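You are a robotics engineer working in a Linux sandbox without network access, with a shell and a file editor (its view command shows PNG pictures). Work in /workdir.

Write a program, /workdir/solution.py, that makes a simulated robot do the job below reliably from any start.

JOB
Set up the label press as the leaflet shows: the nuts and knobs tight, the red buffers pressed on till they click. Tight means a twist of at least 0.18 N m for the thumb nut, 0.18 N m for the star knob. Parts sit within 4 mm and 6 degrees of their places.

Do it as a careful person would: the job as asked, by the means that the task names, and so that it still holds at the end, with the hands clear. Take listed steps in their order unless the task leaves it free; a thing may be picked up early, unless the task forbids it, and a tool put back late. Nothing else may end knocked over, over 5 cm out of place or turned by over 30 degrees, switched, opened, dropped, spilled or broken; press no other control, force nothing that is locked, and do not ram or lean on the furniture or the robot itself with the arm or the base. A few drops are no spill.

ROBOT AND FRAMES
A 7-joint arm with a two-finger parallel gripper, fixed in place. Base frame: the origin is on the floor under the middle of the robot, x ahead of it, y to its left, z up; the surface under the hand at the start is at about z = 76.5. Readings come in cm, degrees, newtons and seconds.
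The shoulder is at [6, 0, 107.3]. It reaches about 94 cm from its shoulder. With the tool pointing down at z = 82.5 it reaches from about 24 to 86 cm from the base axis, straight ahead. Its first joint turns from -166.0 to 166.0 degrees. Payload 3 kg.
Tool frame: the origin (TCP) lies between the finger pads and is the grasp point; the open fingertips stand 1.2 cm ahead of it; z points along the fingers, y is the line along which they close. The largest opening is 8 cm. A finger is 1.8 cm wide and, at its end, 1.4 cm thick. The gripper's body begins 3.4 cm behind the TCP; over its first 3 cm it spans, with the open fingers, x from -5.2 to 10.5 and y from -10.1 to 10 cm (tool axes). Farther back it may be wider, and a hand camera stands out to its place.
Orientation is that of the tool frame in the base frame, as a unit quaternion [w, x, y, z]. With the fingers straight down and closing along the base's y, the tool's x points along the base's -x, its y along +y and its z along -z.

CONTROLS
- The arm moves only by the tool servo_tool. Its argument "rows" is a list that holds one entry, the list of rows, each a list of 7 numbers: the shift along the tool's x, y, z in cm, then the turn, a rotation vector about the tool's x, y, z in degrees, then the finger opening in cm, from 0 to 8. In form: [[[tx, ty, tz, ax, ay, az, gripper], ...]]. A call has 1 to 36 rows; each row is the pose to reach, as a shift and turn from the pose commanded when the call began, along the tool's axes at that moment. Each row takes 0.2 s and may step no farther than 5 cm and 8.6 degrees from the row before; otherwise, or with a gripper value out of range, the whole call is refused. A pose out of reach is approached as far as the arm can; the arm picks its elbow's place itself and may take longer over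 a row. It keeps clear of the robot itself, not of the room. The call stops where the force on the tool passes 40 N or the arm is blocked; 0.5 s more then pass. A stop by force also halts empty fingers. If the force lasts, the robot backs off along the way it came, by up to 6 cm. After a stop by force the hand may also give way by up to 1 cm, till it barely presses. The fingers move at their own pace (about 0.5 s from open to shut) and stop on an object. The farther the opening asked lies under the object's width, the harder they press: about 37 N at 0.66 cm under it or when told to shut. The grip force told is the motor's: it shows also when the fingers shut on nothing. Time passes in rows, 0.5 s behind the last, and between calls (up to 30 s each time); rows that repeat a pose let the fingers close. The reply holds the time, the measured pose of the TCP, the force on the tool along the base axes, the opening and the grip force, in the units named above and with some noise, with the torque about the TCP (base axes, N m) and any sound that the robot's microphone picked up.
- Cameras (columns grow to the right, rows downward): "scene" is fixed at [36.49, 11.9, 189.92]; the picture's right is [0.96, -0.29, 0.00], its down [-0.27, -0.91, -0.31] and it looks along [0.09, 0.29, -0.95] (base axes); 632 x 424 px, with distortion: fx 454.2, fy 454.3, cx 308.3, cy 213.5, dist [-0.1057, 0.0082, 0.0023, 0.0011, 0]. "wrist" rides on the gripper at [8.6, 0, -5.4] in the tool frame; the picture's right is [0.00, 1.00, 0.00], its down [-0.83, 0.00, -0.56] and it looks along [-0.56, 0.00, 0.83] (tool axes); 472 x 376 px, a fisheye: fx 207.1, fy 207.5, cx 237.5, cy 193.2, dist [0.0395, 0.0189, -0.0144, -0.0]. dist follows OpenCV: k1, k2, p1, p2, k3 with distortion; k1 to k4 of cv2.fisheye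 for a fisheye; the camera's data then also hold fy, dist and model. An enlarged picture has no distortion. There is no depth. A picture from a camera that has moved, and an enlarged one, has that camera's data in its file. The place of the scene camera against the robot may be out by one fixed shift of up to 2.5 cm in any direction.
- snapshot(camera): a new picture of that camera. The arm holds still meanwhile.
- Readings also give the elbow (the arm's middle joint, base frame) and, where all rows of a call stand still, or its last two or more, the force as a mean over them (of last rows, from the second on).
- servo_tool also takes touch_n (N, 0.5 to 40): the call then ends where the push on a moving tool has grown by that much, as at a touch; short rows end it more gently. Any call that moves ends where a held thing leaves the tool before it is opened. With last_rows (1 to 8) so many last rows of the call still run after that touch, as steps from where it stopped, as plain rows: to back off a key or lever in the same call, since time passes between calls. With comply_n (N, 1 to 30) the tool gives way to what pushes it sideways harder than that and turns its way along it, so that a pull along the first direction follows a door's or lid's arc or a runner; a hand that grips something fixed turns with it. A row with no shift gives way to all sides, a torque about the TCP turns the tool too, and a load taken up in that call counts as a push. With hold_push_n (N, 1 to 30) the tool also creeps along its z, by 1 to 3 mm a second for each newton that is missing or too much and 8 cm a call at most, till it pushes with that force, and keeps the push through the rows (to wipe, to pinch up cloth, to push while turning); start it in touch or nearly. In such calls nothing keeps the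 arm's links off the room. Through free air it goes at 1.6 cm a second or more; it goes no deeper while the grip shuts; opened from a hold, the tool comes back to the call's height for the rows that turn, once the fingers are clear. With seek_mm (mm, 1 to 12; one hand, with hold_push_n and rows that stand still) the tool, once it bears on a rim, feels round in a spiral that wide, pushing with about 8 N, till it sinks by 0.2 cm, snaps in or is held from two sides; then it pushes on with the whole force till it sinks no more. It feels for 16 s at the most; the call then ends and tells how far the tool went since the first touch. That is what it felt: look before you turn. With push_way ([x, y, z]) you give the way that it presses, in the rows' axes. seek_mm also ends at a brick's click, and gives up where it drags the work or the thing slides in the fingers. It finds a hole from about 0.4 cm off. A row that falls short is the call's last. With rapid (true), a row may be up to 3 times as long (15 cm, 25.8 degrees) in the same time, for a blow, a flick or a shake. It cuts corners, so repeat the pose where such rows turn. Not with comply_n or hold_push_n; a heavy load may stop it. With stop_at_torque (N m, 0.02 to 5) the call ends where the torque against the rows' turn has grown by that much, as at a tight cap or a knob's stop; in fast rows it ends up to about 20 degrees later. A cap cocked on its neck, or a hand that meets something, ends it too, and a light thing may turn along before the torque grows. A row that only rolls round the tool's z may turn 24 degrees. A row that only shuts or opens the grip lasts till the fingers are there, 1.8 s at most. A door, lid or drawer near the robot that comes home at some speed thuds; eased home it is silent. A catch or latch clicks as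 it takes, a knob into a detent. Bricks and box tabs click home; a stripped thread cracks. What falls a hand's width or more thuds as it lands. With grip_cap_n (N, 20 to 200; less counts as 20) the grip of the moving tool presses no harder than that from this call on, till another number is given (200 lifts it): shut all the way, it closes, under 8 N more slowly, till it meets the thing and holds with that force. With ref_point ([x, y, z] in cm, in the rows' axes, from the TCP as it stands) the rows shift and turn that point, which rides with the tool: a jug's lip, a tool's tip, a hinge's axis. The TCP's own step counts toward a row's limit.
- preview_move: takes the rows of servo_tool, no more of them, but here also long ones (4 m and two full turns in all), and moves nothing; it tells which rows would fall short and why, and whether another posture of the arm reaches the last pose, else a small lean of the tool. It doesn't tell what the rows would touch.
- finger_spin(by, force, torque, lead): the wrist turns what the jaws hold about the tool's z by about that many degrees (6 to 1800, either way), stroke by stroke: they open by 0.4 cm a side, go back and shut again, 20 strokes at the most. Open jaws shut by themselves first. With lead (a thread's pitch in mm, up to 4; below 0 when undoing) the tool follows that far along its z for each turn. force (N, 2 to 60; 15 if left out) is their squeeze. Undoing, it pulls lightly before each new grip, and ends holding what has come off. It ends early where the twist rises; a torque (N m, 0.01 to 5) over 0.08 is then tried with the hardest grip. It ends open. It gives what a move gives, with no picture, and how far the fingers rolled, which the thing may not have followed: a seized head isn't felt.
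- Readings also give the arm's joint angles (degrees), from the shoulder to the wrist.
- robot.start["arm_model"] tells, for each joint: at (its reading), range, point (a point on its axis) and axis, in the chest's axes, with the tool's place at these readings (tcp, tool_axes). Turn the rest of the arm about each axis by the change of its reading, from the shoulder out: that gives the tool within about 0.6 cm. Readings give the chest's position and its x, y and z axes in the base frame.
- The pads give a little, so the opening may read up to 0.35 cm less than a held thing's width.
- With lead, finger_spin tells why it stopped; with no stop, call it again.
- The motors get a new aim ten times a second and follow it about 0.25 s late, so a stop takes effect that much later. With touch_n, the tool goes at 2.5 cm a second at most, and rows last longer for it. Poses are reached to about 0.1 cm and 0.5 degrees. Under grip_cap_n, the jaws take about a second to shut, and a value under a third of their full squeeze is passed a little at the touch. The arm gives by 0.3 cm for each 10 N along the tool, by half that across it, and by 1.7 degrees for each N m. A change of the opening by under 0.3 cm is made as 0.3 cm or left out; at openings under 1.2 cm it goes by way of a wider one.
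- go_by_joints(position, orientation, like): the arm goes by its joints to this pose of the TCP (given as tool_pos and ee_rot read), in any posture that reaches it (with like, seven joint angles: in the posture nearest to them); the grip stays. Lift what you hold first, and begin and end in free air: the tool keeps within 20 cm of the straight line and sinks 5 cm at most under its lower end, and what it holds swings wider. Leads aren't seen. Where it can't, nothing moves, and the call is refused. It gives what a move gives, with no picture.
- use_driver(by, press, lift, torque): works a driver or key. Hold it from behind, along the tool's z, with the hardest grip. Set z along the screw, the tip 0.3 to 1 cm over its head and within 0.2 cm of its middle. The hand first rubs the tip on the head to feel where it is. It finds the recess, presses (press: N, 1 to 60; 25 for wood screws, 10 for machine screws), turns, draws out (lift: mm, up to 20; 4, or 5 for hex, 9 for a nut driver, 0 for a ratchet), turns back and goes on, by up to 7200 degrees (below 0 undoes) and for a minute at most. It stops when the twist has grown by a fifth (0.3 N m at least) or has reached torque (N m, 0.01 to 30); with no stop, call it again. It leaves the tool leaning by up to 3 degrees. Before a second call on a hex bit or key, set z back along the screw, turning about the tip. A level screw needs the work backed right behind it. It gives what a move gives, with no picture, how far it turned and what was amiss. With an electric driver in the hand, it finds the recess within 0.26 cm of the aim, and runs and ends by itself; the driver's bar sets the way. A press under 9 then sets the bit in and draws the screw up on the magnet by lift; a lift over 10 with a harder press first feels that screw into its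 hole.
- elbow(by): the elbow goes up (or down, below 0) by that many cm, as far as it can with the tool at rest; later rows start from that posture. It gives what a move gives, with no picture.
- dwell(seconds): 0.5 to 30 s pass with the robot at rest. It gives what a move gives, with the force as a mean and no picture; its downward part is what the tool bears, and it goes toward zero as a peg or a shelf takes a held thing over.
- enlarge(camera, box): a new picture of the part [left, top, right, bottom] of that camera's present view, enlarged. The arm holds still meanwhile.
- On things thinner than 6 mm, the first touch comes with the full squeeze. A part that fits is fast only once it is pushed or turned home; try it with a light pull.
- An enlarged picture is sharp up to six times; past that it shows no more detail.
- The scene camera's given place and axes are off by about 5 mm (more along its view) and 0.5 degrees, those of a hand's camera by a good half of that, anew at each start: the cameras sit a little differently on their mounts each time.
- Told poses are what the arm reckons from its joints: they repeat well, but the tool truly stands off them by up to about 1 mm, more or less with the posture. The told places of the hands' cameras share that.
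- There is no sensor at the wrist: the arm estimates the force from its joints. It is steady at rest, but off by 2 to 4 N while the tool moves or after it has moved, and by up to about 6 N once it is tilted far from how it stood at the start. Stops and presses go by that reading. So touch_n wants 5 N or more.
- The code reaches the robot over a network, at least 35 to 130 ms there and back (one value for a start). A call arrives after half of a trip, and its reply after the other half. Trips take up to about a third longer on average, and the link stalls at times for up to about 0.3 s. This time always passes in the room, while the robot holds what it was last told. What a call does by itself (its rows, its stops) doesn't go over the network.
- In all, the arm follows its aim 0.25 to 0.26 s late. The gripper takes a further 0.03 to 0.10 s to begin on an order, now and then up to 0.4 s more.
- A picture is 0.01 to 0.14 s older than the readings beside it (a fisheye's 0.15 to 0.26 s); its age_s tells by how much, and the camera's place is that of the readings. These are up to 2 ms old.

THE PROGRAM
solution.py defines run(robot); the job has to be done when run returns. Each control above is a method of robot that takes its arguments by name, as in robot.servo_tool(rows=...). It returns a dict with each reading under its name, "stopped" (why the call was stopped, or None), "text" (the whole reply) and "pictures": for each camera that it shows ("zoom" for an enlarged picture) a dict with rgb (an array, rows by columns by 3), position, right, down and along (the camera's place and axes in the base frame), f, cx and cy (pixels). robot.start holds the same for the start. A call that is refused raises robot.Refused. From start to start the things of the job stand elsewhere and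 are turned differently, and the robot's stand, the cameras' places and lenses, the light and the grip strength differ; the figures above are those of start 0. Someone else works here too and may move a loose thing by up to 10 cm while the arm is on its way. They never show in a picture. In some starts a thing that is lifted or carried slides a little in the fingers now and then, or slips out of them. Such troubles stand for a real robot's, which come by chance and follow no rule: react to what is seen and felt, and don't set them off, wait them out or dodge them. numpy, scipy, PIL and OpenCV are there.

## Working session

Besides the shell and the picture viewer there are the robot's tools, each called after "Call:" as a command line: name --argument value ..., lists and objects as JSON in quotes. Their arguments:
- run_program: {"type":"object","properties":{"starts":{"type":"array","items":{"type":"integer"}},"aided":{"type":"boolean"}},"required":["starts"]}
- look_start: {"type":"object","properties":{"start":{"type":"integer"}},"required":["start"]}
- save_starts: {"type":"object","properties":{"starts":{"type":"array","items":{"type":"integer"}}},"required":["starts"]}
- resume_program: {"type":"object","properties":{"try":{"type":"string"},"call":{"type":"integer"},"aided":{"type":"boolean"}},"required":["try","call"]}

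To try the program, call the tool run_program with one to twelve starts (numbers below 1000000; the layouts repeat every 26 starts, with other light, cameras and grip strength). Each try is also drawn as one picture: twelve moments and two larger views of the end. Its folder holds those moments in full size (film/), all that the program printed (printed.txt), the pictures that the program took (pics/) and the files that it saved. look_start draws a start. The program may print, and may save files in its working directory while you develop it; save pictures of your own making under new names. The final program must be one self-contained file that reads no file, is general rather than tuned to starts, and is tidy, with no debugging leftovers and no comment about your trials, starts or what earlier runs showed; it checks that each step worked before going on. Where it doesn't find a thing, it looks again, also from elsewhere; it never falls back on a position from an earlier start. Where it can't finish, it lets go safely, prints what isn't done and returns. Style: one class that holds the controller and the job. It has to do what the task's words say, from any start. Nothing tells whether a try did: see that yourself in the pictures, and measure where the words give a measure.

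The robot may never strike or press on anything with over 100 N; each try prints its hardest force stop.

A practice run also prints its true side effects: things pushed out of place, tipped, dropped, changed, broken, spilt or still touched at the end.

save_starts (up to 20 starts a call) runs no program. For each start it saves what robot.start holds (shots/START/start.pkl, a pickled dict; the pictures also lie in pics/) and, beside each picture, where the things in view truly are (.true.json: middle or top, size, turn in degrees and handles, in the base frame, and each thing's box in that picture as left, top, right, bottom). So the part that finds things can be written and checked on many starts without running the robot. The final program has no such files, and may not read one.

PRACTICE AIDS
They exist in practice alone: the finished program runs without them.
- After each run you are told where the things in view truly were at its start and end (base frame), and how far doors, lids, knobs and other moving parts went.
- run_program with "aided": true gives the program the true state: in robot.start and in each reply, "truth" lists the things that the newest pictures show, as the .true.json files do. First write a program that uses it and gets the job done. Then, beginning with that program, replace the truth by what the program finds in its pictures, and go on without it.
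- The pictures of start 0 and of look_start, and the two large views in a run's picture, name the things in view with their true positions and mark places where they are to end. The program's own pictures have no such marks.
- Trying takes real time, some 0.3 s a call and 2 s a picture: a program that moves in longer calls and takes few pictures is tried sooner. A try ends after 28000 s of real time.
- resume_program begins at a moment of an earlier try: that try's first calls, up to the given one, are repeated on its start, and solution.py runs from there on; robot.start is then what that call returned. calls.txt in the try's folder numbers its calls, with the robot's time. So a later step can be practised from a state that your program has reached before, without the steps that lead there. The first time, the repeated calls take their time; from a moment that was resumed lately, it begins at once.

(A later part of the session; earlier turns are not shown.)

```bash
cd /workdir; sed -n 530,732p src/d_job.py
```

```text
        def distances(free):
            return cv2.distanceTransform(free.astype(np.uint8), cv2.DIST_L2, 5)[map_cells(spots)] * CELL

        spots = np.array([self.on_table(x, y) for x in range(-50, 51) for y in range(-16, 21)])
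        relief, out = self.relief(without=without), []
        room = distances(self.ground & (relief <= self.table + 0.01)) - np.linalg.norm(part.size[:2]) / 2
        reach = np.linalg.norm((spots - SHOULDER)[:, :2], axis=1)
        cost = (np.clip(4 - room, 0, None) + np.clip(13 - distances(relief < self.table + 3.5), 0, None) / 3
                + np.clip(np.abs(reach - 57) - 13, 0, None) / 2 + np.linalg.norm(spots - near, axis=1) / 30)
        if avoid is not None:
            cost += np.clip(16 - np.linalg.norm(spots - avoid, axis=1), 0, None)
        for index in np.argsort(cost):
            if room[index] > 0.5 and len(out) < 6 and all(np.linalg.norm(spots[index] - s.point) > 6 for s in out):
                out.append(Record(point=spots[index], cost=cost[index]))
        return out

    def landing(self, part, inside, width, spots, relief, as_taken):
        """The best way to set a held part down on one of the spots, or None.

        It is stood upright, or at a slant from which it falls upright. Failing that, a part that is upside down
        is laid on its side, a flat one is stood on its end, or the part is put down with the hand tilted as it
        was taken. A part that isn't upright is given room for the leaning hand that is to take it next.
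        """
        def fits(T):
            return in_reach(T) and release_room(relief, T, width) > -0.05

        level = heading((-inside[2, 2], inside[0, 2]))
        base = part.corners[part.corners[:, 2] < 0.01]
        tipping = heading((part.middle[2], np.ptp(base[:, :2], axis=0).min() / 2))
        slants = [(slant, slant / 4) for slant in range(0, int(np.clip(tipping - 7, 1, 41)), 5)]
        if abs(level) > 125:
            slants += [(90 + slant, 15 + slant / 4) for slant in range(0, 21 if part.name in SCREWED else 36, 5)]
        ways = [(level - np.sign(level) * slant, 0, penalty) for slant, penalty in slants if abs(inside[1, 2]) < 0.3]
        on_end = part.period > 0 and abs(inside[1, 2]) > 0.9
        ways += [(heading((-s * inside[2, 0], s * inside[0, 0])), 0, 20) for s in SIDES if on_end]
        best, ways = None, ways + [(as_taken, 0, 40), (as_taken, 0.6, 60)]
        for (tilt, gap, penalty), spot, yaw in itertools.product(ways, spots, range(0, 360, 30)):
            if -35 < tilt < 95 and not (best and penalty + spot.cost > best.cost):
                goal = hand_pose((0, 0, 0), yaw, tilt) @ inside
                foot = (*apply(goal, part.middle)[:2], apply(goal, part.corners)[:, 2].min() - gap)
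                goal[:3, 3] += spot.point - foot
                T = goal @ inverse(inside)
                cost = penalty + spot.cost + self.dislike(T) + abs(wrist_of(T)[1] - 70) / 300
                if not (best and cost > best.cost) and fits(T):
                    if abs(goal[2, 2]) < 0.4:
                        up, turn, lean = (3, 180, 70) if on_end else (1, 0, -22)
                        later = hand_pose(apply(goal, part.middle) + up * Z, heading(goal[:3, 2]) + turn, lean)
                        cost += 8 * (not fits(later))
                    if not (best and cost > best.cost):
                        best = Record(goal=goal, cost=cost)
        return best

    def plan_shift(self, thing, avoid=None):
        """The best grasp with which a thing can be set down on a free spot, or None."""
        spots = self.free_spots(thing.part, middle_of(thing), [thing], avoid)
        relief, best, tried = self.relief(0.3, without=[thing]), None, set()
        for grasp in self.grasps(thing) if spots else []:
            way = (*grasp.inside[:3, 2].round(1), *apply(grasp.inside, thing.part.middle).round(1)[[0, 2]])
            if way not in tried and not (best and grasp.cost + spots[0].cost > best.cost):
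                tried.add(way)
                landing = self.landing(thing.part, grasp.inside, grasp.hold.width, spots, relief, hand_tilt(grasp.T))
                if landing and not (best and grasp.cost + landing.cost > best.cost):
                    best = Record(grasp=grasp, spots=spots, cost=grasp.cost + landing.cost)
        return best

    def plan_drag(self, thing):
        """A way to slide a thing into the open with the shut fingertips on its top, or None."""
        relief, own = self.relief(without=[thing]), relief_of([thing], self.table)
        roomy, points = self.relief(0.4, without=[thing]), apply(thing.T, thing.part.points)
        hands = []
        for hold, yaw, tilt in itertools.product(thing.part.grips, range(0, 360, 15), (0, 15, -15, 30, 42)):
            point = apply(thing.T, hold.point)
            T = hand_pose((*point[:2], own[map_cells(point)]), yaw, tilt)
            T = pose(T[:3, 3] - apply(T, (-0.9 * np.sign(tilt), 0, 1.2))) @ T
            if in_reach(T) and headroom(np.maximum(roomy, own), hand_points(T, 0.0)) > -0.2:
                hands.append((self.dislike(T) + np.linalg.norm((point - middle_of(thing))[:2]), T))
        best = None
        for length, way in itertools.product((3, 6, 10), range(0, 360, 30)):
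            shifts = np.arange(1, length + 1)[:, None] * upright(0, 0, 0, way)[:3, 0]
            if self.ground[map_cells(middle_of(thing) + shifts[-1])] and all(
                    headroom(relief, points + shift) > -0.2 for shift in shifts):
                cost = self.ease(Record(part=thing.part, T=pose(shifts[-1]) @ thing.T), [thing]) + length / 3
                for effort, T in sorted(hands, key=lambda hand: hand[0]):
                    if cost + effort > (best.cost if best else 35):
                        break
                    if all(in_reach(pose(s) @ T) and headroom(roomy, hand_points(T, 0.0) + s) > 0.1 for s in shifts):
                        best = Record(T=T, shift=shifts[-1], cost=cost + effort)
        return best

    def boxed_in(self, part, goal):
        """The loose things that would be hard to take with a part at its goal."""
        loose, placed = [t for t in self.things if not t.fixed and t.part.grips], [Record(part=part, T=goal)]
        near = [t for t in loose if t.quality > 0.7 and np.linalg.norm(middle_of(t) - goal[:3, 3]) < 24]
        return [t for t in near if self.ease(t, [o for o in loose if o is not t], placed)
                > max(8, self.ease(t, [o for o in loose if o is not t]) + 2)]

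    # ------------------------------------------------------------ handling

    def holding(self):
        return self.held is not None and self.opening == 0 and self.reply["width"] > self.held.hold.width - 0.7

    def held_pose(self):
        return self.tool @ self.held.inside

    def confirm(self, thing):
        """Measures the pose of a thing from just above it, and checks that it lies the way up that was thought."""
        part, view, screens = thing.part, self.close_up(corners_of(thing)), self.screens(middle_of(thing), 10, thing)
        turns = [(0, 0, 0)] + (part.overturns if thing.quality < SURE else [])
        seen, *others = [fit([view], part.shape, thing.T @ about(part.middle, turn), (0.2, 0.2, 0, 0, 0, 3),
                             (0.3, 0.2, 0.1, 0.06), screens=screens) for turn in turns]
        print("  confirm", part.name, "support %.2f" % seen.support, seen.change.round(2)[[0, 1, 5]], [round(o.evidence - seen.evidence) for o in others])  # dev
        for other in others:
            if other.support > 0.5 and other.evidence > seen.evidence + 5:
                thing.T, thing.quality = other.T, SURE
                raise RuntimeError(f"the {part.name} lies the other way up")
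        if seen.support < 0.45:
            self.puzzles.append(middle_of(thing))
            self.forget(thing)
            raise RuntimeError(f"the {part.name} is not where it was")
        thing.T = seen.T

    def pick(self, thing, grasp):
        """Takes a thing up, after a last look from just above it."""
        part, inside = thing.part, inverse(grasp.T) @ thing.T
        self.opening = grasp.opening
        self.travel(raised(grasp.T, corners_of(thing)[:, 2].max() + 3.0 - grasp.T[2, 3]))
        print("  pick", part.name, "tilt %.0f" % hand_lean(grasp.T), "roll %.0f" % wrist_of(grasp.T)[1], "w", grasp.hold.width, "cost %.1f" % grasp.cost)  # dev
        self.confirm(thing)
        thing.quality = 0.7
        goal = thing.T @ inverse(inside)
        above = raised(goal, self.tool[2, 3] - goal[2, 3] - 0.6)
        self.shunned.append(goal)
        if not self.follow([above] + between(above, goal, 0.5) + [goal] * 2, touch_n=10):
            if np.linalg.norm((self.tool - goal)[:3, 3]) > 0.3:
                raise RuntimeError(f"the fingers met something on their way to the {part.name}")
            self.move(raised(self.tool, 0.2))
        self.set_fingers(0.0)
        inside = inverse(self.tool) @ about(apply(thing.T, grasp.hold.point), grasp.skew) @ thing.T
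        inside[1, 3] -= apply(inside, grasp.hold.point)[1]
        self.held = Record(part=part, hold=grasp.hold, inside=inside, tilt=hand_tilt(goal))
        print("   width", self.reply["width"], "grip", self.reply["grip_force"], "F", self.reply["force"], "at", apply(inside, grasp.hold.point).round(2))  # dev
        self.forget(thing)
        if not self.holding():
            raise RuntimeError(f"the fingers missed the {part.name}")
        self.shunned.pop()
        self.move(raised(self.tool, 2.0), 0.7)

    def check_hold(self):
        """Measures how the held part sits in the fingers, where it may have slid or turned."""
        part, before, axes = self.held.part, self.held_pose(), self.tool[:3, :3]
        view = self.close_up(np.vstack([apply(raised(before, z), part.corners) for z in (-0.8, 0.2)]))
        pivot = pose(apply(before, self.held.hold.point)) @ turned_only(self.tool)
        reaches = (0.3, 0.2, 0.12, 0.08, 0.05)
        firm = fit([view], part.shape, before, (0.15, 0.1, 0.03, 1, 1, 2), reaches, axes)
        slips = [(0, 0, 0)] if firm.support > 0.8 else itertools.product((0, 0.5, -0.5), (0, 0.5, 1), (0, 10, -10))
        starts = [pivot @ pose((x, 0, z), (0, turn, 0)) @ inverse(pivot) @ before for x, z, turn in slips]
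        slid = max((fit([view], part.shape, T, (0.4, 0.1, 0.4, 2, 6, 2), (0.4, *reaches), axes) for T in starts),
                   key=lambda fitted: fitted.support)
        seen = slid if slid.support > firm.support + max(0.07, 0.3 * (1 - firm.support)) else firm
        print("   in hand %.2f" % firm.support, firm.change.round(2), "| free %.2f" % slid.support, ((slid.T - before)[:3, 3] @ axes).round(2), (turn_of(slid.T @ inverse(before)) @ axes).round(1), "SLID" * (seen is slid))  # dev
        if seen.support < 0.45:
            raise RuntimeError(f"the {part.name} can't be made out in the fingers")
        self.held.inside = inverse(self.tool) @ seen.T

    def hover(self, goal):
        """Brings the held part over its goal and measures the hold; tells how high it has to start."""
        entry = -headroom(self.relief(0.6), apply(goal, self.held.part.points))
        self.travel(raised(goal, entry + 1.3) @ inverse(self.held.inside))
        self.check_hold()
        return entry

    def downward(self):
        return [float(v) for v in -self.tool[2, :3]]

    def gap_to(self, goal):
        return float(self.held_pose()[2, 3] - goal[2, 3])

    def lower(self, goal, force=7):
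        """Lowers the held part on to its goal till it touches; tells how far above the goal it stopped."""
        seat = goal @ inverse(self.held.inside)
        start = raised(seat, self.tool[2, 3] - seat[2, 3] - 0.1)
        self.follow(between(self.tool, start) + between(start, raised(seat, -0.7), 0.2), touch_n=force)
        print("   lowered: gap %.2f" % self.gap_to(goal), "off", (inverse(goal) @ self.held_pose())[:2, 3].round(2), turn_of(inverse(goal) @ self.held_pose()).round(1), "F", self.reply["force"], self.reply.get("sound", ""))  # dev
        return self.gap_to(goal)

    def push(self, goal):
        """Presses the held part down lightly; tells how far above the goal it then is."""
        self.follow([self.tool] * 8, hold_push_n=8, push_way=self.downward())
        print("   push: gap %.2f" % self.gap_to(goal), "off", (inverse(goal) @ self.held_pose())[:2, 3].round(2), "F", self.reply["force"])  # dev
        return self.gap_to(goal)

    def feel_in(self, goal, force=10):
        """Feels round for the hole, pressing straight down; tells how far above the goal the part then is."""
        self.follow([self.tool] * 3, hold_push_n=force, seek_mm=3, push_way=self.downward())
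        print("   seek: gap %.2f" % self.gap_to(goal), "off", (inverse(goal) @ self.held_pose())[:2, 3].round(2), "F", self.reply["force"], [l for l in self.reply["text"].split("\n") if "click" in l or "sound" in l or "heard" in l])  # dev
        return self.gap_to(goal)

    def start_thread(self, goal):
        """Turns the held nut or knob on its stud under a light push; tells whether it then resists a light pull."""
        if self.gap_to(goal) > 0.9:
            return False
        axis, turn = self.held_pose(), min(270, wrist_of(self.tool)[1] + 95)
        self.follow([axis @ upright(0, 0, 0, -angle) @ inverse(self.held.inside) for angle in np.arange(8, turn, 8)],
```

```bash
cd /workdir; cat src/c_vision.py; cat dev/hooks.py
```

```text
# ---------------------------------------------------------------- finding things
# A colour is log red/green, log blue/green and log green, each against the table's.

PALETTE = {
    "table": [(0, 0, 0), (0.02, -0.03, -0.3), (0.02, -0.05, -0.6)],
    "board": [(-0.09, -0.07, 0.8), (-0.06, -0.13, 0.3)],
    "white": [(-0.2, 0.22, 1.05), (-0.15, 0.15, 0.6)],
    "grey": [(-0.19, 0.2, 0), (-0.19, 0.22, -0.7), (-0.13, 0.15, -1.4)],
    "teal": [(-0.7, 0.17, 0.2), (-0.8, 0.1, -0.6), (-0.5, 0.1, -1.2)],
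    "yellow": [(0, -1.1, 0.8), (0, -0.5, 0.8), (0.13, -0.7, -0.2)],
    "wood": [(0.06, -0.2, 0.7), (0.16, -0.33, 0.1), (0.22, -0.4, -0.6)],
    "red": [(0.7, 0, -0.3), (0.9, 0, -1.2)],
    "blue": [(-0.85, 0.7, 0.1), (-0.1, 0.55, -1.5)],
    "brown": [(0.12, -0.04, -0.55), (0.25, -0.15, -1.0), (0.3, -0.1, -1.6)],
    "green": [(-1.0, -0.55, -0.4), (-0.45, -0.3, -0.9)],
}
SHADE_WEIGHTS = np.array([1.0, 1.0, 0.22])
SHADES = np.vstack(list(PALETTE.values())) * SHADE_WEIGHTS
SHADE_NAMES = np.array([name for name, shades in PALETTE.items() for _ in shades])
TABLE_ON_WHITE = np.array([0.18, -0.2, -0.6])


def log_colours(rgb):
    red, green, blue = np.moveaxis(np.log(rgb + 8.0), -1, 0)
    return np.stack([red - green, blue - green, green], -1)


def top_view(view, middle, half, cell, table_colour):
    """The picture laid on a level plane round a point, with each cell's nearest shade."""
    ticks = np.arange(-half, half, cell)
    x, y = np.meshgrid(middle[0] + ticks, middle[1] + ticks)
    pixels = project(view, np.stack([x, y, np.full(x.shape, middle[2])], -1))
    top = Record(view=view, eye=view.T[:3, 3], corner=np.array([x[0, 0], y[0, 0]]), z=middle[2], cell=cell,
                 size=x.shape, seen=in_picture(view, pixels))
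    top.seen &= ~shadow(top, view.hand, np.eye(4))
    colours = log_colours(sample(cv2.GaussianBlur(view.rgb.astype(np.float32), (0, 0), 0.6), pixels)) - table_colour
    bare = top.seen & (np.hypot(colours[..., 0], colours[..., 1]) < 0.05)
    if bare.sum() > 0.03 * top.seen.sum():
        colours[..., 2] -= np.median(colours[bare, 2])
    top.shades = ((colours * SHADE_WEIGHTS) @ SHADES.T - (SHADES ** 2).sum(1) / 2).argmax(-1)
    return top


def coloured(top, colours):
    return np.isin(SHADE_NAMES, colours)[top.shades] & top.seen


def cells(top, points):
    """Where points appear in a top view."""
    scale = (top.eye[2] - top.z) / np.maximum(top.eye[2] - points[..., 2:], 0.2)
    return (top.eye[:2] + (points[..., :2] - top.eye[:2]) * scale - top.corner) / top.cell


def shadow(top, solids, T):
    return paint(top.size, [cells(top, apply(T, s.corners)) for s in solids]) > 0


def in_view(top, thing):
    """Whether all of a thing would show in a top view."""
    at = np.rint(cells(top, apply(thing.T, thing.part.corners))).astype(int)
    return bool(((at > 5) & (at < top.size[0] - 5)).all() and grown(top, ~top.seen, 0.5)[at[:, 1], at[:, 0]].sum() == 0)


def grown(top, mask, margin):
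    return cv2.dilate(mask.astype(np.uint8), disk(margin / top.cell)) > 0


def slide(grid, solids, T, reach, rim):
    """Shifts a pose to where its outline holds the highest scores and a rim round it the lowest."""
    outlines = [cells(grid, apply(T, s.corners)) for s in solids]
    rim, reach = int(rim / grid.cell) + 1, int(reach / grid.cell) + 1
    low = np.floor(np.vstack(outlines).min(0)) - rim
    size = (np.vstack(outlines).max(0) - low + rim + 2).astype(int).clip(1, 400)
    inside = paint(size[::-1], [o - low for o in outlines])
    template = (1.5 * inside - 0.5 * cv2.dilate(inside, disk(rim))).astype(np.float32)
    patch = cv2.warpAffine(grid.score, np.column_stack([np.eye(2), reach - low]), (size + 2 * reach).tolist(),
                           flags=cv2.INTER_NEAREST)
    _, best, _, at = cv2.minMaxLoc(cv2.matchTemplate(patch, template, cv2.TM_CCORR))
    out = T.copy()
    out[:2, 3] += (np.array(at) - reach) * grid.cell * (grid.eye[2] - T[2, 3]) / (grid.eye[2] - grid.z)
    return best / max(np.abs(template).sum(), 1), out


def score_grid(top, part, taken):
    """How well each cell suits a thing's colours, in cells as coarse as its size allows."""
    score = np.where(coloured(top, part.colours), np.where(taken, 0.2, 1.0), -1.0 * top.seen).astype(np.float32)
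    factor = int(np.clip(np.sqrt(np.prod(np.sort(part.size)[1:])) / 22, top.cell, 0.5) / top.cell)
    return Record(eye=top.eye, z=top.z, cell=top.cell * factor, corner=top.corner + top.cell * (factor - 1) / 2,
                  score=cv2.resize(score, None, fx=1 / factor, fy=1 / factor, interpolation=cv2.INTER_AREA))


def matches(grid, part, rest, seed, level):
    """The few poses near a seed at which a thing's outline fits the scores best, with their merits."""
    height = level + apply(rest.T, part.middle)[2]
    x, y = grid.eye[:2] + (seed - grid.eye[:2]) * (grid.eye[2] - height) / (grid.eye[2] - grid.z)
    length, solids = part.size.max(), part.shape.solids
    step, rim = np.clip(120 / length, 9, 18), max(0.3, 0.04 * length)
    found = [slide(grid, solids, upright(x, y, level, yaw) @ rest.T, 0.4 * length, rim)
             for yaw in np.arange(0, max(rest.period, 1), step)]
    peaks = [m for i, m in enumerate(found) if m[0] >= max(0.2, found[i - 1][0], found[(i + 1) % len(found)][0])]
    out = []
    for _, T in sorted(peaks, key=lambda m: -m[0])[:4]:
        turns = step * np.linspace(-0.5, 0.5, 5) if rest.period else [0]
        out.append(max((slide(grid, solids, about(apply(T, part.middle), turn * Z) @ T, 0.5 + 0.1 * length, rim)
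                        for turn in turns), key=lambda m: m[0]))
    return [m for m in out if m[0] > max(o[0] for o in out) - 0.12]


def seeds(top, part, taken):
    """Places at which to try a thing: the middles of the patches of its colour, several in a large patch."""
    mask = (coloured(top, part.key) & ~taken).astype(np.uint8)
    mask = cv2.morphologyEx(cv2.morphologyEx(mask, cv2.MORPH_OPEN, disk(0.2 / top.cell)), cv2.MORPH_CLOSE, disk(3))
    count, patches = cv2.connectedComponents(mask)
    thin, middling, long = np.sort(part.size)
    for k in range(1, count):
        points = top.corner + np.argwhere(patches == k)[:, ::-1] * top.cell
        area, extent = len(points) * top.cell ** 2, np.ptp(points, axis=0) + top.cell
        if area > max(0.2 * thin * long, 0.12 * middling * long) and extent.max() < 25 + 1.5 * long:
            tile = ((points - points.min(0)) / extent * np.ceil(extent / (1.5 * long))).astype(int) @ (1000, 1)
            yield from (points[tile == t].mean(0) for t in np.unique(tile) if (tile == t).mean() > 0.03)


def find_board(top):
    """The pose in which the board's outline fits a top view best, but for a half turn."""
    grid = score_grid(top, BOARD, np.zeros(top.size, bool))
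    middle = top.corner + top.cell * top.size[0] / 2
    return max((slide(grid, BOARD.solids[:1], upright(*middle, top.z, yaw), top.cell * top.size[0] / 2 - 20, 2)
                for yaw in range(0, 180, 3)), key=lambda m: m[0])


def find_leaflet(top, board):
    """Fits the leaflet to the white foot that faces the board from behind."""
    grid = score_grid(top, LEAFLET, shadow(top, BOARD.solids, board))
    foot = brick(span(21), (0, 3), (0, 0.1)).solids
    _, T = max((slide(grid, foot, board @ upright(0, 26, -BOARD_THICKNESS, yaw), 16, 3) for yaw in range(-40, 41, 2)),
               key=lambda m: m[0])
    return max((fit([top.view], LEAFLET.shape, T @ upright(x, y, 0), (2, 2, 0, 0, 0, 4), (0.9, 0.6, 0.4, 0.2))
                for x in (0, -1.2, 1.2) for y in (0, -1)), key=lambda fitted: fitted.support)


def off_table(top):
    """The cells beyond the table's edges."""
    ground = cv2.morphologyEx(coloured(top, ["table", "board"]).astype(np.uint8), cv2.MORPH_OPEN, disk(0.5 / top.cell))
    if not ground.any():
        return np.ones(top.size, bool)
    return ~grown(top, paint(top.size, [cv2.findNonZero(ground)[:, 0]]), 1.0)


def judge(top, thing, taken, screens, spread=(0.5, 0.5, 0, 0, 0, 8)):
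    """Fits a thing to the edges and rates it from 0 to 1 by them and by its colours."""
    fitted = fit([top.view], thing.part.shape, thing.T, spread, (0.4, 0.25, 0.15, 0.1), screens=screens)
    cover = shadow(top, thing.part.shape.solids, fitted.T)
    mine = coloured(top, thing.part.colours) & ~taken
    rim = grown(top, cover, 0.7) & ~grown(top, cover, 0.25)
    filled = mine[cover].sum() / max((cover & ~taken & top.seen).sum(), 0.6 * cover.sum(), 1)
    spilt = (mine & coloured(top, thing.part.key) | ~top.seen)[rim].sum() / max(rim.sum(), 1)
    quality = fitted.support ** 0.4 * filled * (1 - spilt) ** 2
    return Record(part=thing.part, T=fitted.T, quality=float(quality), cover=cover, fixed=False)


def recognise(top, parts, taken, levels_at, screens, rivals):
    """The things of these kinds in a top view, outside the cells that are taken by known things.

    Rivals are earlier findings, which stand unless something fits their cells better.
    """
    taken, things = taken.copy(), []

    def accept(tries, least):
        for thing in sorted(tries, key=lambda t: -t.quality ** 4 * t.cover.sum()):
            if thing.quality > least and taken[thing.cover].mean() < 0.45:
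                things.append(thing)
                taken[grown(top, thing.cover, 0.25)] = True

    doubtful = []
    for fallen, part in itertools.product((False, True), parts):
        rests = part.rests[1:] if fallen else part.rests[:1]
        tries, places = [], list(seeds(top, part, taken)) if rests else []
        grid = score_grid(top, part, taken) if places else None
        for seed, rest in itertools.product(places, rests):
            for level in levels_at(seed, 4.0):
                tries += [judge(top, Record(part=part, T=T), taken, screens)
                          for merit, T in matches(grid, part, rest, seed, level)
                          if merit > 0.35 and level in levels_at(apply(T, part.middle)[:2], 0.0)]
        for thing in tries:
            thing.quality -= 0.08 * fallen
        tries += [thing for thing in rivals if thing.part is part and not fallen]
        accept(tries, 0.8)
        doubtful += tries
    accept(doubtful, 0.5)
    return things


def likeness(top, part, known):
    """How well each cell suits a part's colours, given the known things that may hide it or look like it."""
    like, unlike = 0.5 * coloured(top, part.key) + 0.5 * coloured(top, part.colours), -1.0 * top.seen
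    for thing in known:
        cover = shadow(top, thing.part.solids[thing.part is BOARD:], thing.T)
        unlike[cover] = -0.5
        if set(thing.part.key) & set(part.colours):
            like[cover] = np.minimum(like[cover], 0.3)
    return np.pad(np.where(like > 0, like, unlike)[1:-1, 1:-1], 1)


def find_propped(part, tops, known, floor, screens, hints, random):
    """The pose in which a part fits pictures from several sides best, however it lies among the known things.

    A crowd of random poses climbs toward the part's colours; the best of them are then fitted to the edges.
    """
    relief, scores = relief_of(known, floor), [likeness(top, part, known) for top in tops]
    cloud = random.choice(part.points, 100) - part.middle
    largest = np.prod(np.sort(cloud.std(0))[1:])

    def rate(clouds, by_area=False):
        merits = -1.5 * (clouds[..., 2] < relief[map_cells(clouds)] - 0.25).mean(-1)
        for top, score in zip(tops, scores):
            at = cells(top, clouds)
            column, row = np.moveaxis(np.rint(at).astype(int).clip(0, top.size[0] - 1), -1, 0)
            votes, spread = score[row, column].mean(-1), (at - at.mean(-2, keepdims=True)) * top.cell
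            if by_area:
                area = np.sqrt(np.linalg.det(spread.swapaxes(-1, -2) @ spread / len(cloud)))
                votes = (votes + 0.3 * votes.clip(0) * area / largest) / 1.3
            merits = merits + votes / len(tops)
        return merits

    width = tops[0].size[0] * tops[0].cell
    spots = (*tops[0].corner, floor) + random.random((200000, 3)) * (width, width, 9)
    spots = spots[np.argsort(-rate(spots[:, None]) - 0.1 * random.random(len(spots)))[:2000]]
    turns = Rotation.from_quat(random.normal(size=(len(spots), 4))).as_matrix()
    merits = np.full(len(spots), -9.0)
    for step in np.geomspace(1, 0.06, 90):
        new_spots = spots + step * random.normal(size=spots.shape) * (0.2 + part.size.max() / 15)
        new_turns = Rotation.from_rotvec(0.5 * step * random.normal(size=spots.shape)).as_matrix() @ turns
        new_merits = rate(new_spots[:, None] + cloud @ new_turns.swapaxes(1, 2), True)
        better = new_merits > merits
        spots[better], turns[better], merits[better] = new_spots[better], new_turns[better], new_merits[better]
        keep = np.argsort(-merits)[:max(30, int(0.95 * len(spots)))]
        spots, turns, merits = spots[keep], turns[keep], merits[keep]

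    def refined(T):
        seen = fit([top.view for top in tops], part.shape, T, (0.4, 0.4, 0.4, 10, 10, 10), (0.5, 0.35, 0.25, 0.15, 0.1),
                   screens=screens)
        colour = rate(apply(seen.T, cloud + part.middle))
        seen.merit = seen.support * min(1, seen.found / 70) * np.clip(0.5 + colour / 1.4, 0, 1) + 0.03 * seen.T[2, 2]
        return seen

    starts = [np.vstack([np.column_stack([R, spot - R @ part.middle]), (0, 0, 0, 1)]) for R, spot in zip(turns, spots)]
    best = max(map(refined, [*starts, *hints]), key=lambda seen: seen.merit)
    levelled = [about(apply(best.T, part.middle), turn_between(np.sign(axis[2]) * axis, Z)) @ best.T
                for axis in best.T[:3, :3].T]
    best = max([best, *map(refined, levelled)], key=lambda seen: seen.merit)
    for turn in [*90 * np.eye(3), *-90 * np.eye(3), *random.normal(0, 12, (12, 3)), *180 * np.eye(3), 24 * Z, 48 * Z]:
        best = max(best, refined(best.T @ about(part.middle, turn)), key=lambda seen: seen.merit)
    return best


# ======== development hooks
import pickle, base64, traceback, time as _time, sys as _s
_fit = fit
_LOG = dict(n=0, last=None)
def _draw(view, items, screens=()):
    im = np.ascontiguousarray(view.rgb[:, :, ::-1])
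    for item, T in items:
        e = find_edges(view, item, T, 0.01, [*view.hand, *screens])
        if len(e.index):
            for p in project(view, apply(T, e.points)):
                cv2.circle(im, (int(p[0] * 16), int(p[1] * 16)), 12, (255, 0, 255), -1, cv2.LINE_AA, 4)
    return im
def _slim(v):
    return {k: x for k, x in vars(v).items() if k != "light"}
def fit(views, item, T, *a, **k):
    out = _fit(views, item, T, *a, **k)
    who = _s._getframe(1).f_code.co_name
    if who == "<listcomp>" and _s._getframe(2).f_code.co_name == "confirm": who = "confirm"
    if who == "confirm":
        if _LOG.get("conf") == _LOG["n"]: return out
        _LOG["conf"] = _LOG["n"]; who = "pick"
    if who not in ("judge", "study_board", "<genexpr>", "<listcomp>", "refined") and views:
        name = next((n for n, p in PARTS.items() if p.shape is item), "x")
        tag = "f%03d_%s_%s" % (_LOG["n"], who, name)
        cv2.imwrite(tag + ".jpg", _draw(views[-1], [(item, out.T)], k.get("screens", a[3] if len(a) > 3 else ())))
        pickle.dump(dict(views=[_slim(v) for v in views], name=name, T=T, a=a, k=k, out=out, tool=_LOG["job"].tool, truth=_LOG.get("truth")), open(tag + ".pkl", "wb"))
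    return out
class _Counter:
    def __init__(s, robot): s._r = robot
    def __getattr__(s, n):
        x = getattr(s._r, n)
        if n in ("start", "Refused"): return x
        def call(**k):
            _LOG["n"] += 1
            r = x(**k)
            open("log.txt", "a").write("%d %s %s -> %s\n" % (_LOG["n"], n, {a: (len(b[0]) if a == "rows" else b) for a, b in k.items()}, " | ".join(l for l in r.get("text", "").split("\n") if not l.startswith(("chest", "elbow")))[:900]))
            if r.get("truth"): _LOG["truth"] = r["truth"]
            return r
        return call
def _pack(job):
    d = {k: v for k, v in vars(job).items() if k not in ("robot", "troubles", "reply", "things", "board", "held", "tool")}
    def one(t): return {**{k: v for k, v in vars(t).items() if k not in ("cover",)}, "part": t.part.name}
    d["things"] = [one(t) for t in job.things]
    d["held"] = one(job.held) if job.held else None
    d["ground"] = None if job.ground is None else cv2.convexHull(cv2.findNonZero(job.ground.astype(np.uint8)))[:, 0]
    d["n"] = _LOG["n"]
    return d
def _unpack(job, d):
    kinds = {**PARTS, "board": BOARD, "stand": STAND, "leaflet": LEAFLET}
    d = dict(d); _LOG["n"] = d.pop("n")
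    def one(t): return Record(**{**t, "part": kinds[t["part"]]})
    vars(job).update(d); job.__dict__.setdefault("puzzles", [])
    job.things = [one(t) for t in d["things"]]
    job.held = one(d["held"]) if d["held"] else None
    job.ground = None if d["ground"] is None else paint(MAP_SIZE, [d["ground"].astype(float)]) > 0
    job.board = job.things[0]
class DevPress(LabelPress):
    def save(self, tag):
        pickle.dump(_pack(self), open("state_%03d_%s.pkl" % (_LOG["n"], tag), "wb"))
    def get_bearings(self):
        return self.ground is not None or super().get_bearings()
    def install(self, name, *a):
        print("STEP", self.done, name, "t", self.reply["time"], "call", _LOG["n"], "cpu %.0f" % _time.process_time())
        self.save("step%d" % self.done)
        return super().install(name, *a)
    def tighten(self, *a):
        print("TIGHTEN", self.done, "t", self.reply["time"], "call", _LOG["n"])
        self.save("tighten%d" % self.done)
        return super().tighten(*a)
    def sits_at(self, thing, *a):
        out = super().sits_at(thing, *a)
        v = _LOG["view"]
        cv2.imwrite("f%03d_sits_%s.jpg" % (_LOG["n"], thing.part.name), _draw(v, [(thing.part.shape, thing.T)]))
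        return out
    def close_up(self, *a):
        _LOG["view"] = super().close_up(*a)
        return _LOG["view"]
    def recover(self):
        self.save("recover")
        return super().recover()
    def enlarge(self, *a):
        _LOG["view"] = super().enlarge(*a)
        return _LOG["view"]
    def scan(self, point, *a, **k):
        before = _pack(self); t = _time.process_time(); _LOG["view"] = None
        out = super().scan(point, *a, **k)
        v = _LOG["view"]
        if v is None: print("   no view for scan"); return out
        cv2.imwrite("f%03d_scan.jpg" % _LOG["n"], _draw(v, [(t.part.shape, t.T) for t in self.things if not t.fixed]))
        pickle.dump(dict(view=_slim(v), before=before, truth=_LOG.get("truth"), point=point, cpu=_time.process_time() - t), open("f%03d_scan.pkl" % _LOG["n"], "wb"))
        return out
    def examine(self, part, point, hints=()):
        global find_propped
        before, real = _pack(self), find_propped
        def spy(part, tops, *a):
            t = _time.process_time(); out = real(part, tops, *a)
            cv2.imwrite("f%03d_examine_%s.jpg" % (_LOG["n"], part.name), np.hstack([_draw(top.view, [(part.shape, out.T)], a[2]) for top in tops]))
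            pickle.dump(dict(views=[_slim(top.view) for top in tops], before=before, name=part.name, point=point, hints=list(hints), out=out, truth=_LOG.get("truth"), cpu=_time.process_time() - t), open("f%03d_examine.pkl" % _LOG["n"], "wb"))
            return out
        find_propped = spy
        try: out = super().examine(part, point, hints)
        finally: find_propped = real
        print("     truth", [(t["centre"], t.get("tilt")) for t in _LOG.get("truth") or [] if part.name in t["name"] and np.linalg.norm(np.array(t["centre"]) - point) < 20])
        return out
_print = print
def print(*a, **k):
    if "file" not in k:
        _print(*a, file=open("out.txt", "a"))
        if not str(a[0]).startswith(("Setback", "Not done", "The label")): return
    _print(*a, **k)
def run(robot):
    real = robot
    if STATE:
        d = pickle.loads(base64.b64decode(STATE))
        start = dict(robot.start); start["pictures"] = {"wrist": d.pop("wrist")}
        robot = _Counter(robot); robot.start = start
        if "ee_rot" not in start: start.update(real.dwell(seconds=0.5), pictures=start["pictures"])
        job = DevPress(robot); _LOG["job"] = job; _unpack(job, d); job.read(start)
    else:
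        job = DevPress(_Counter(robot)); _LOG["job"] = job
    try:
        experiment(job) if "experiment" in globals() else job.work()
    finally:
        job.save("end")
```

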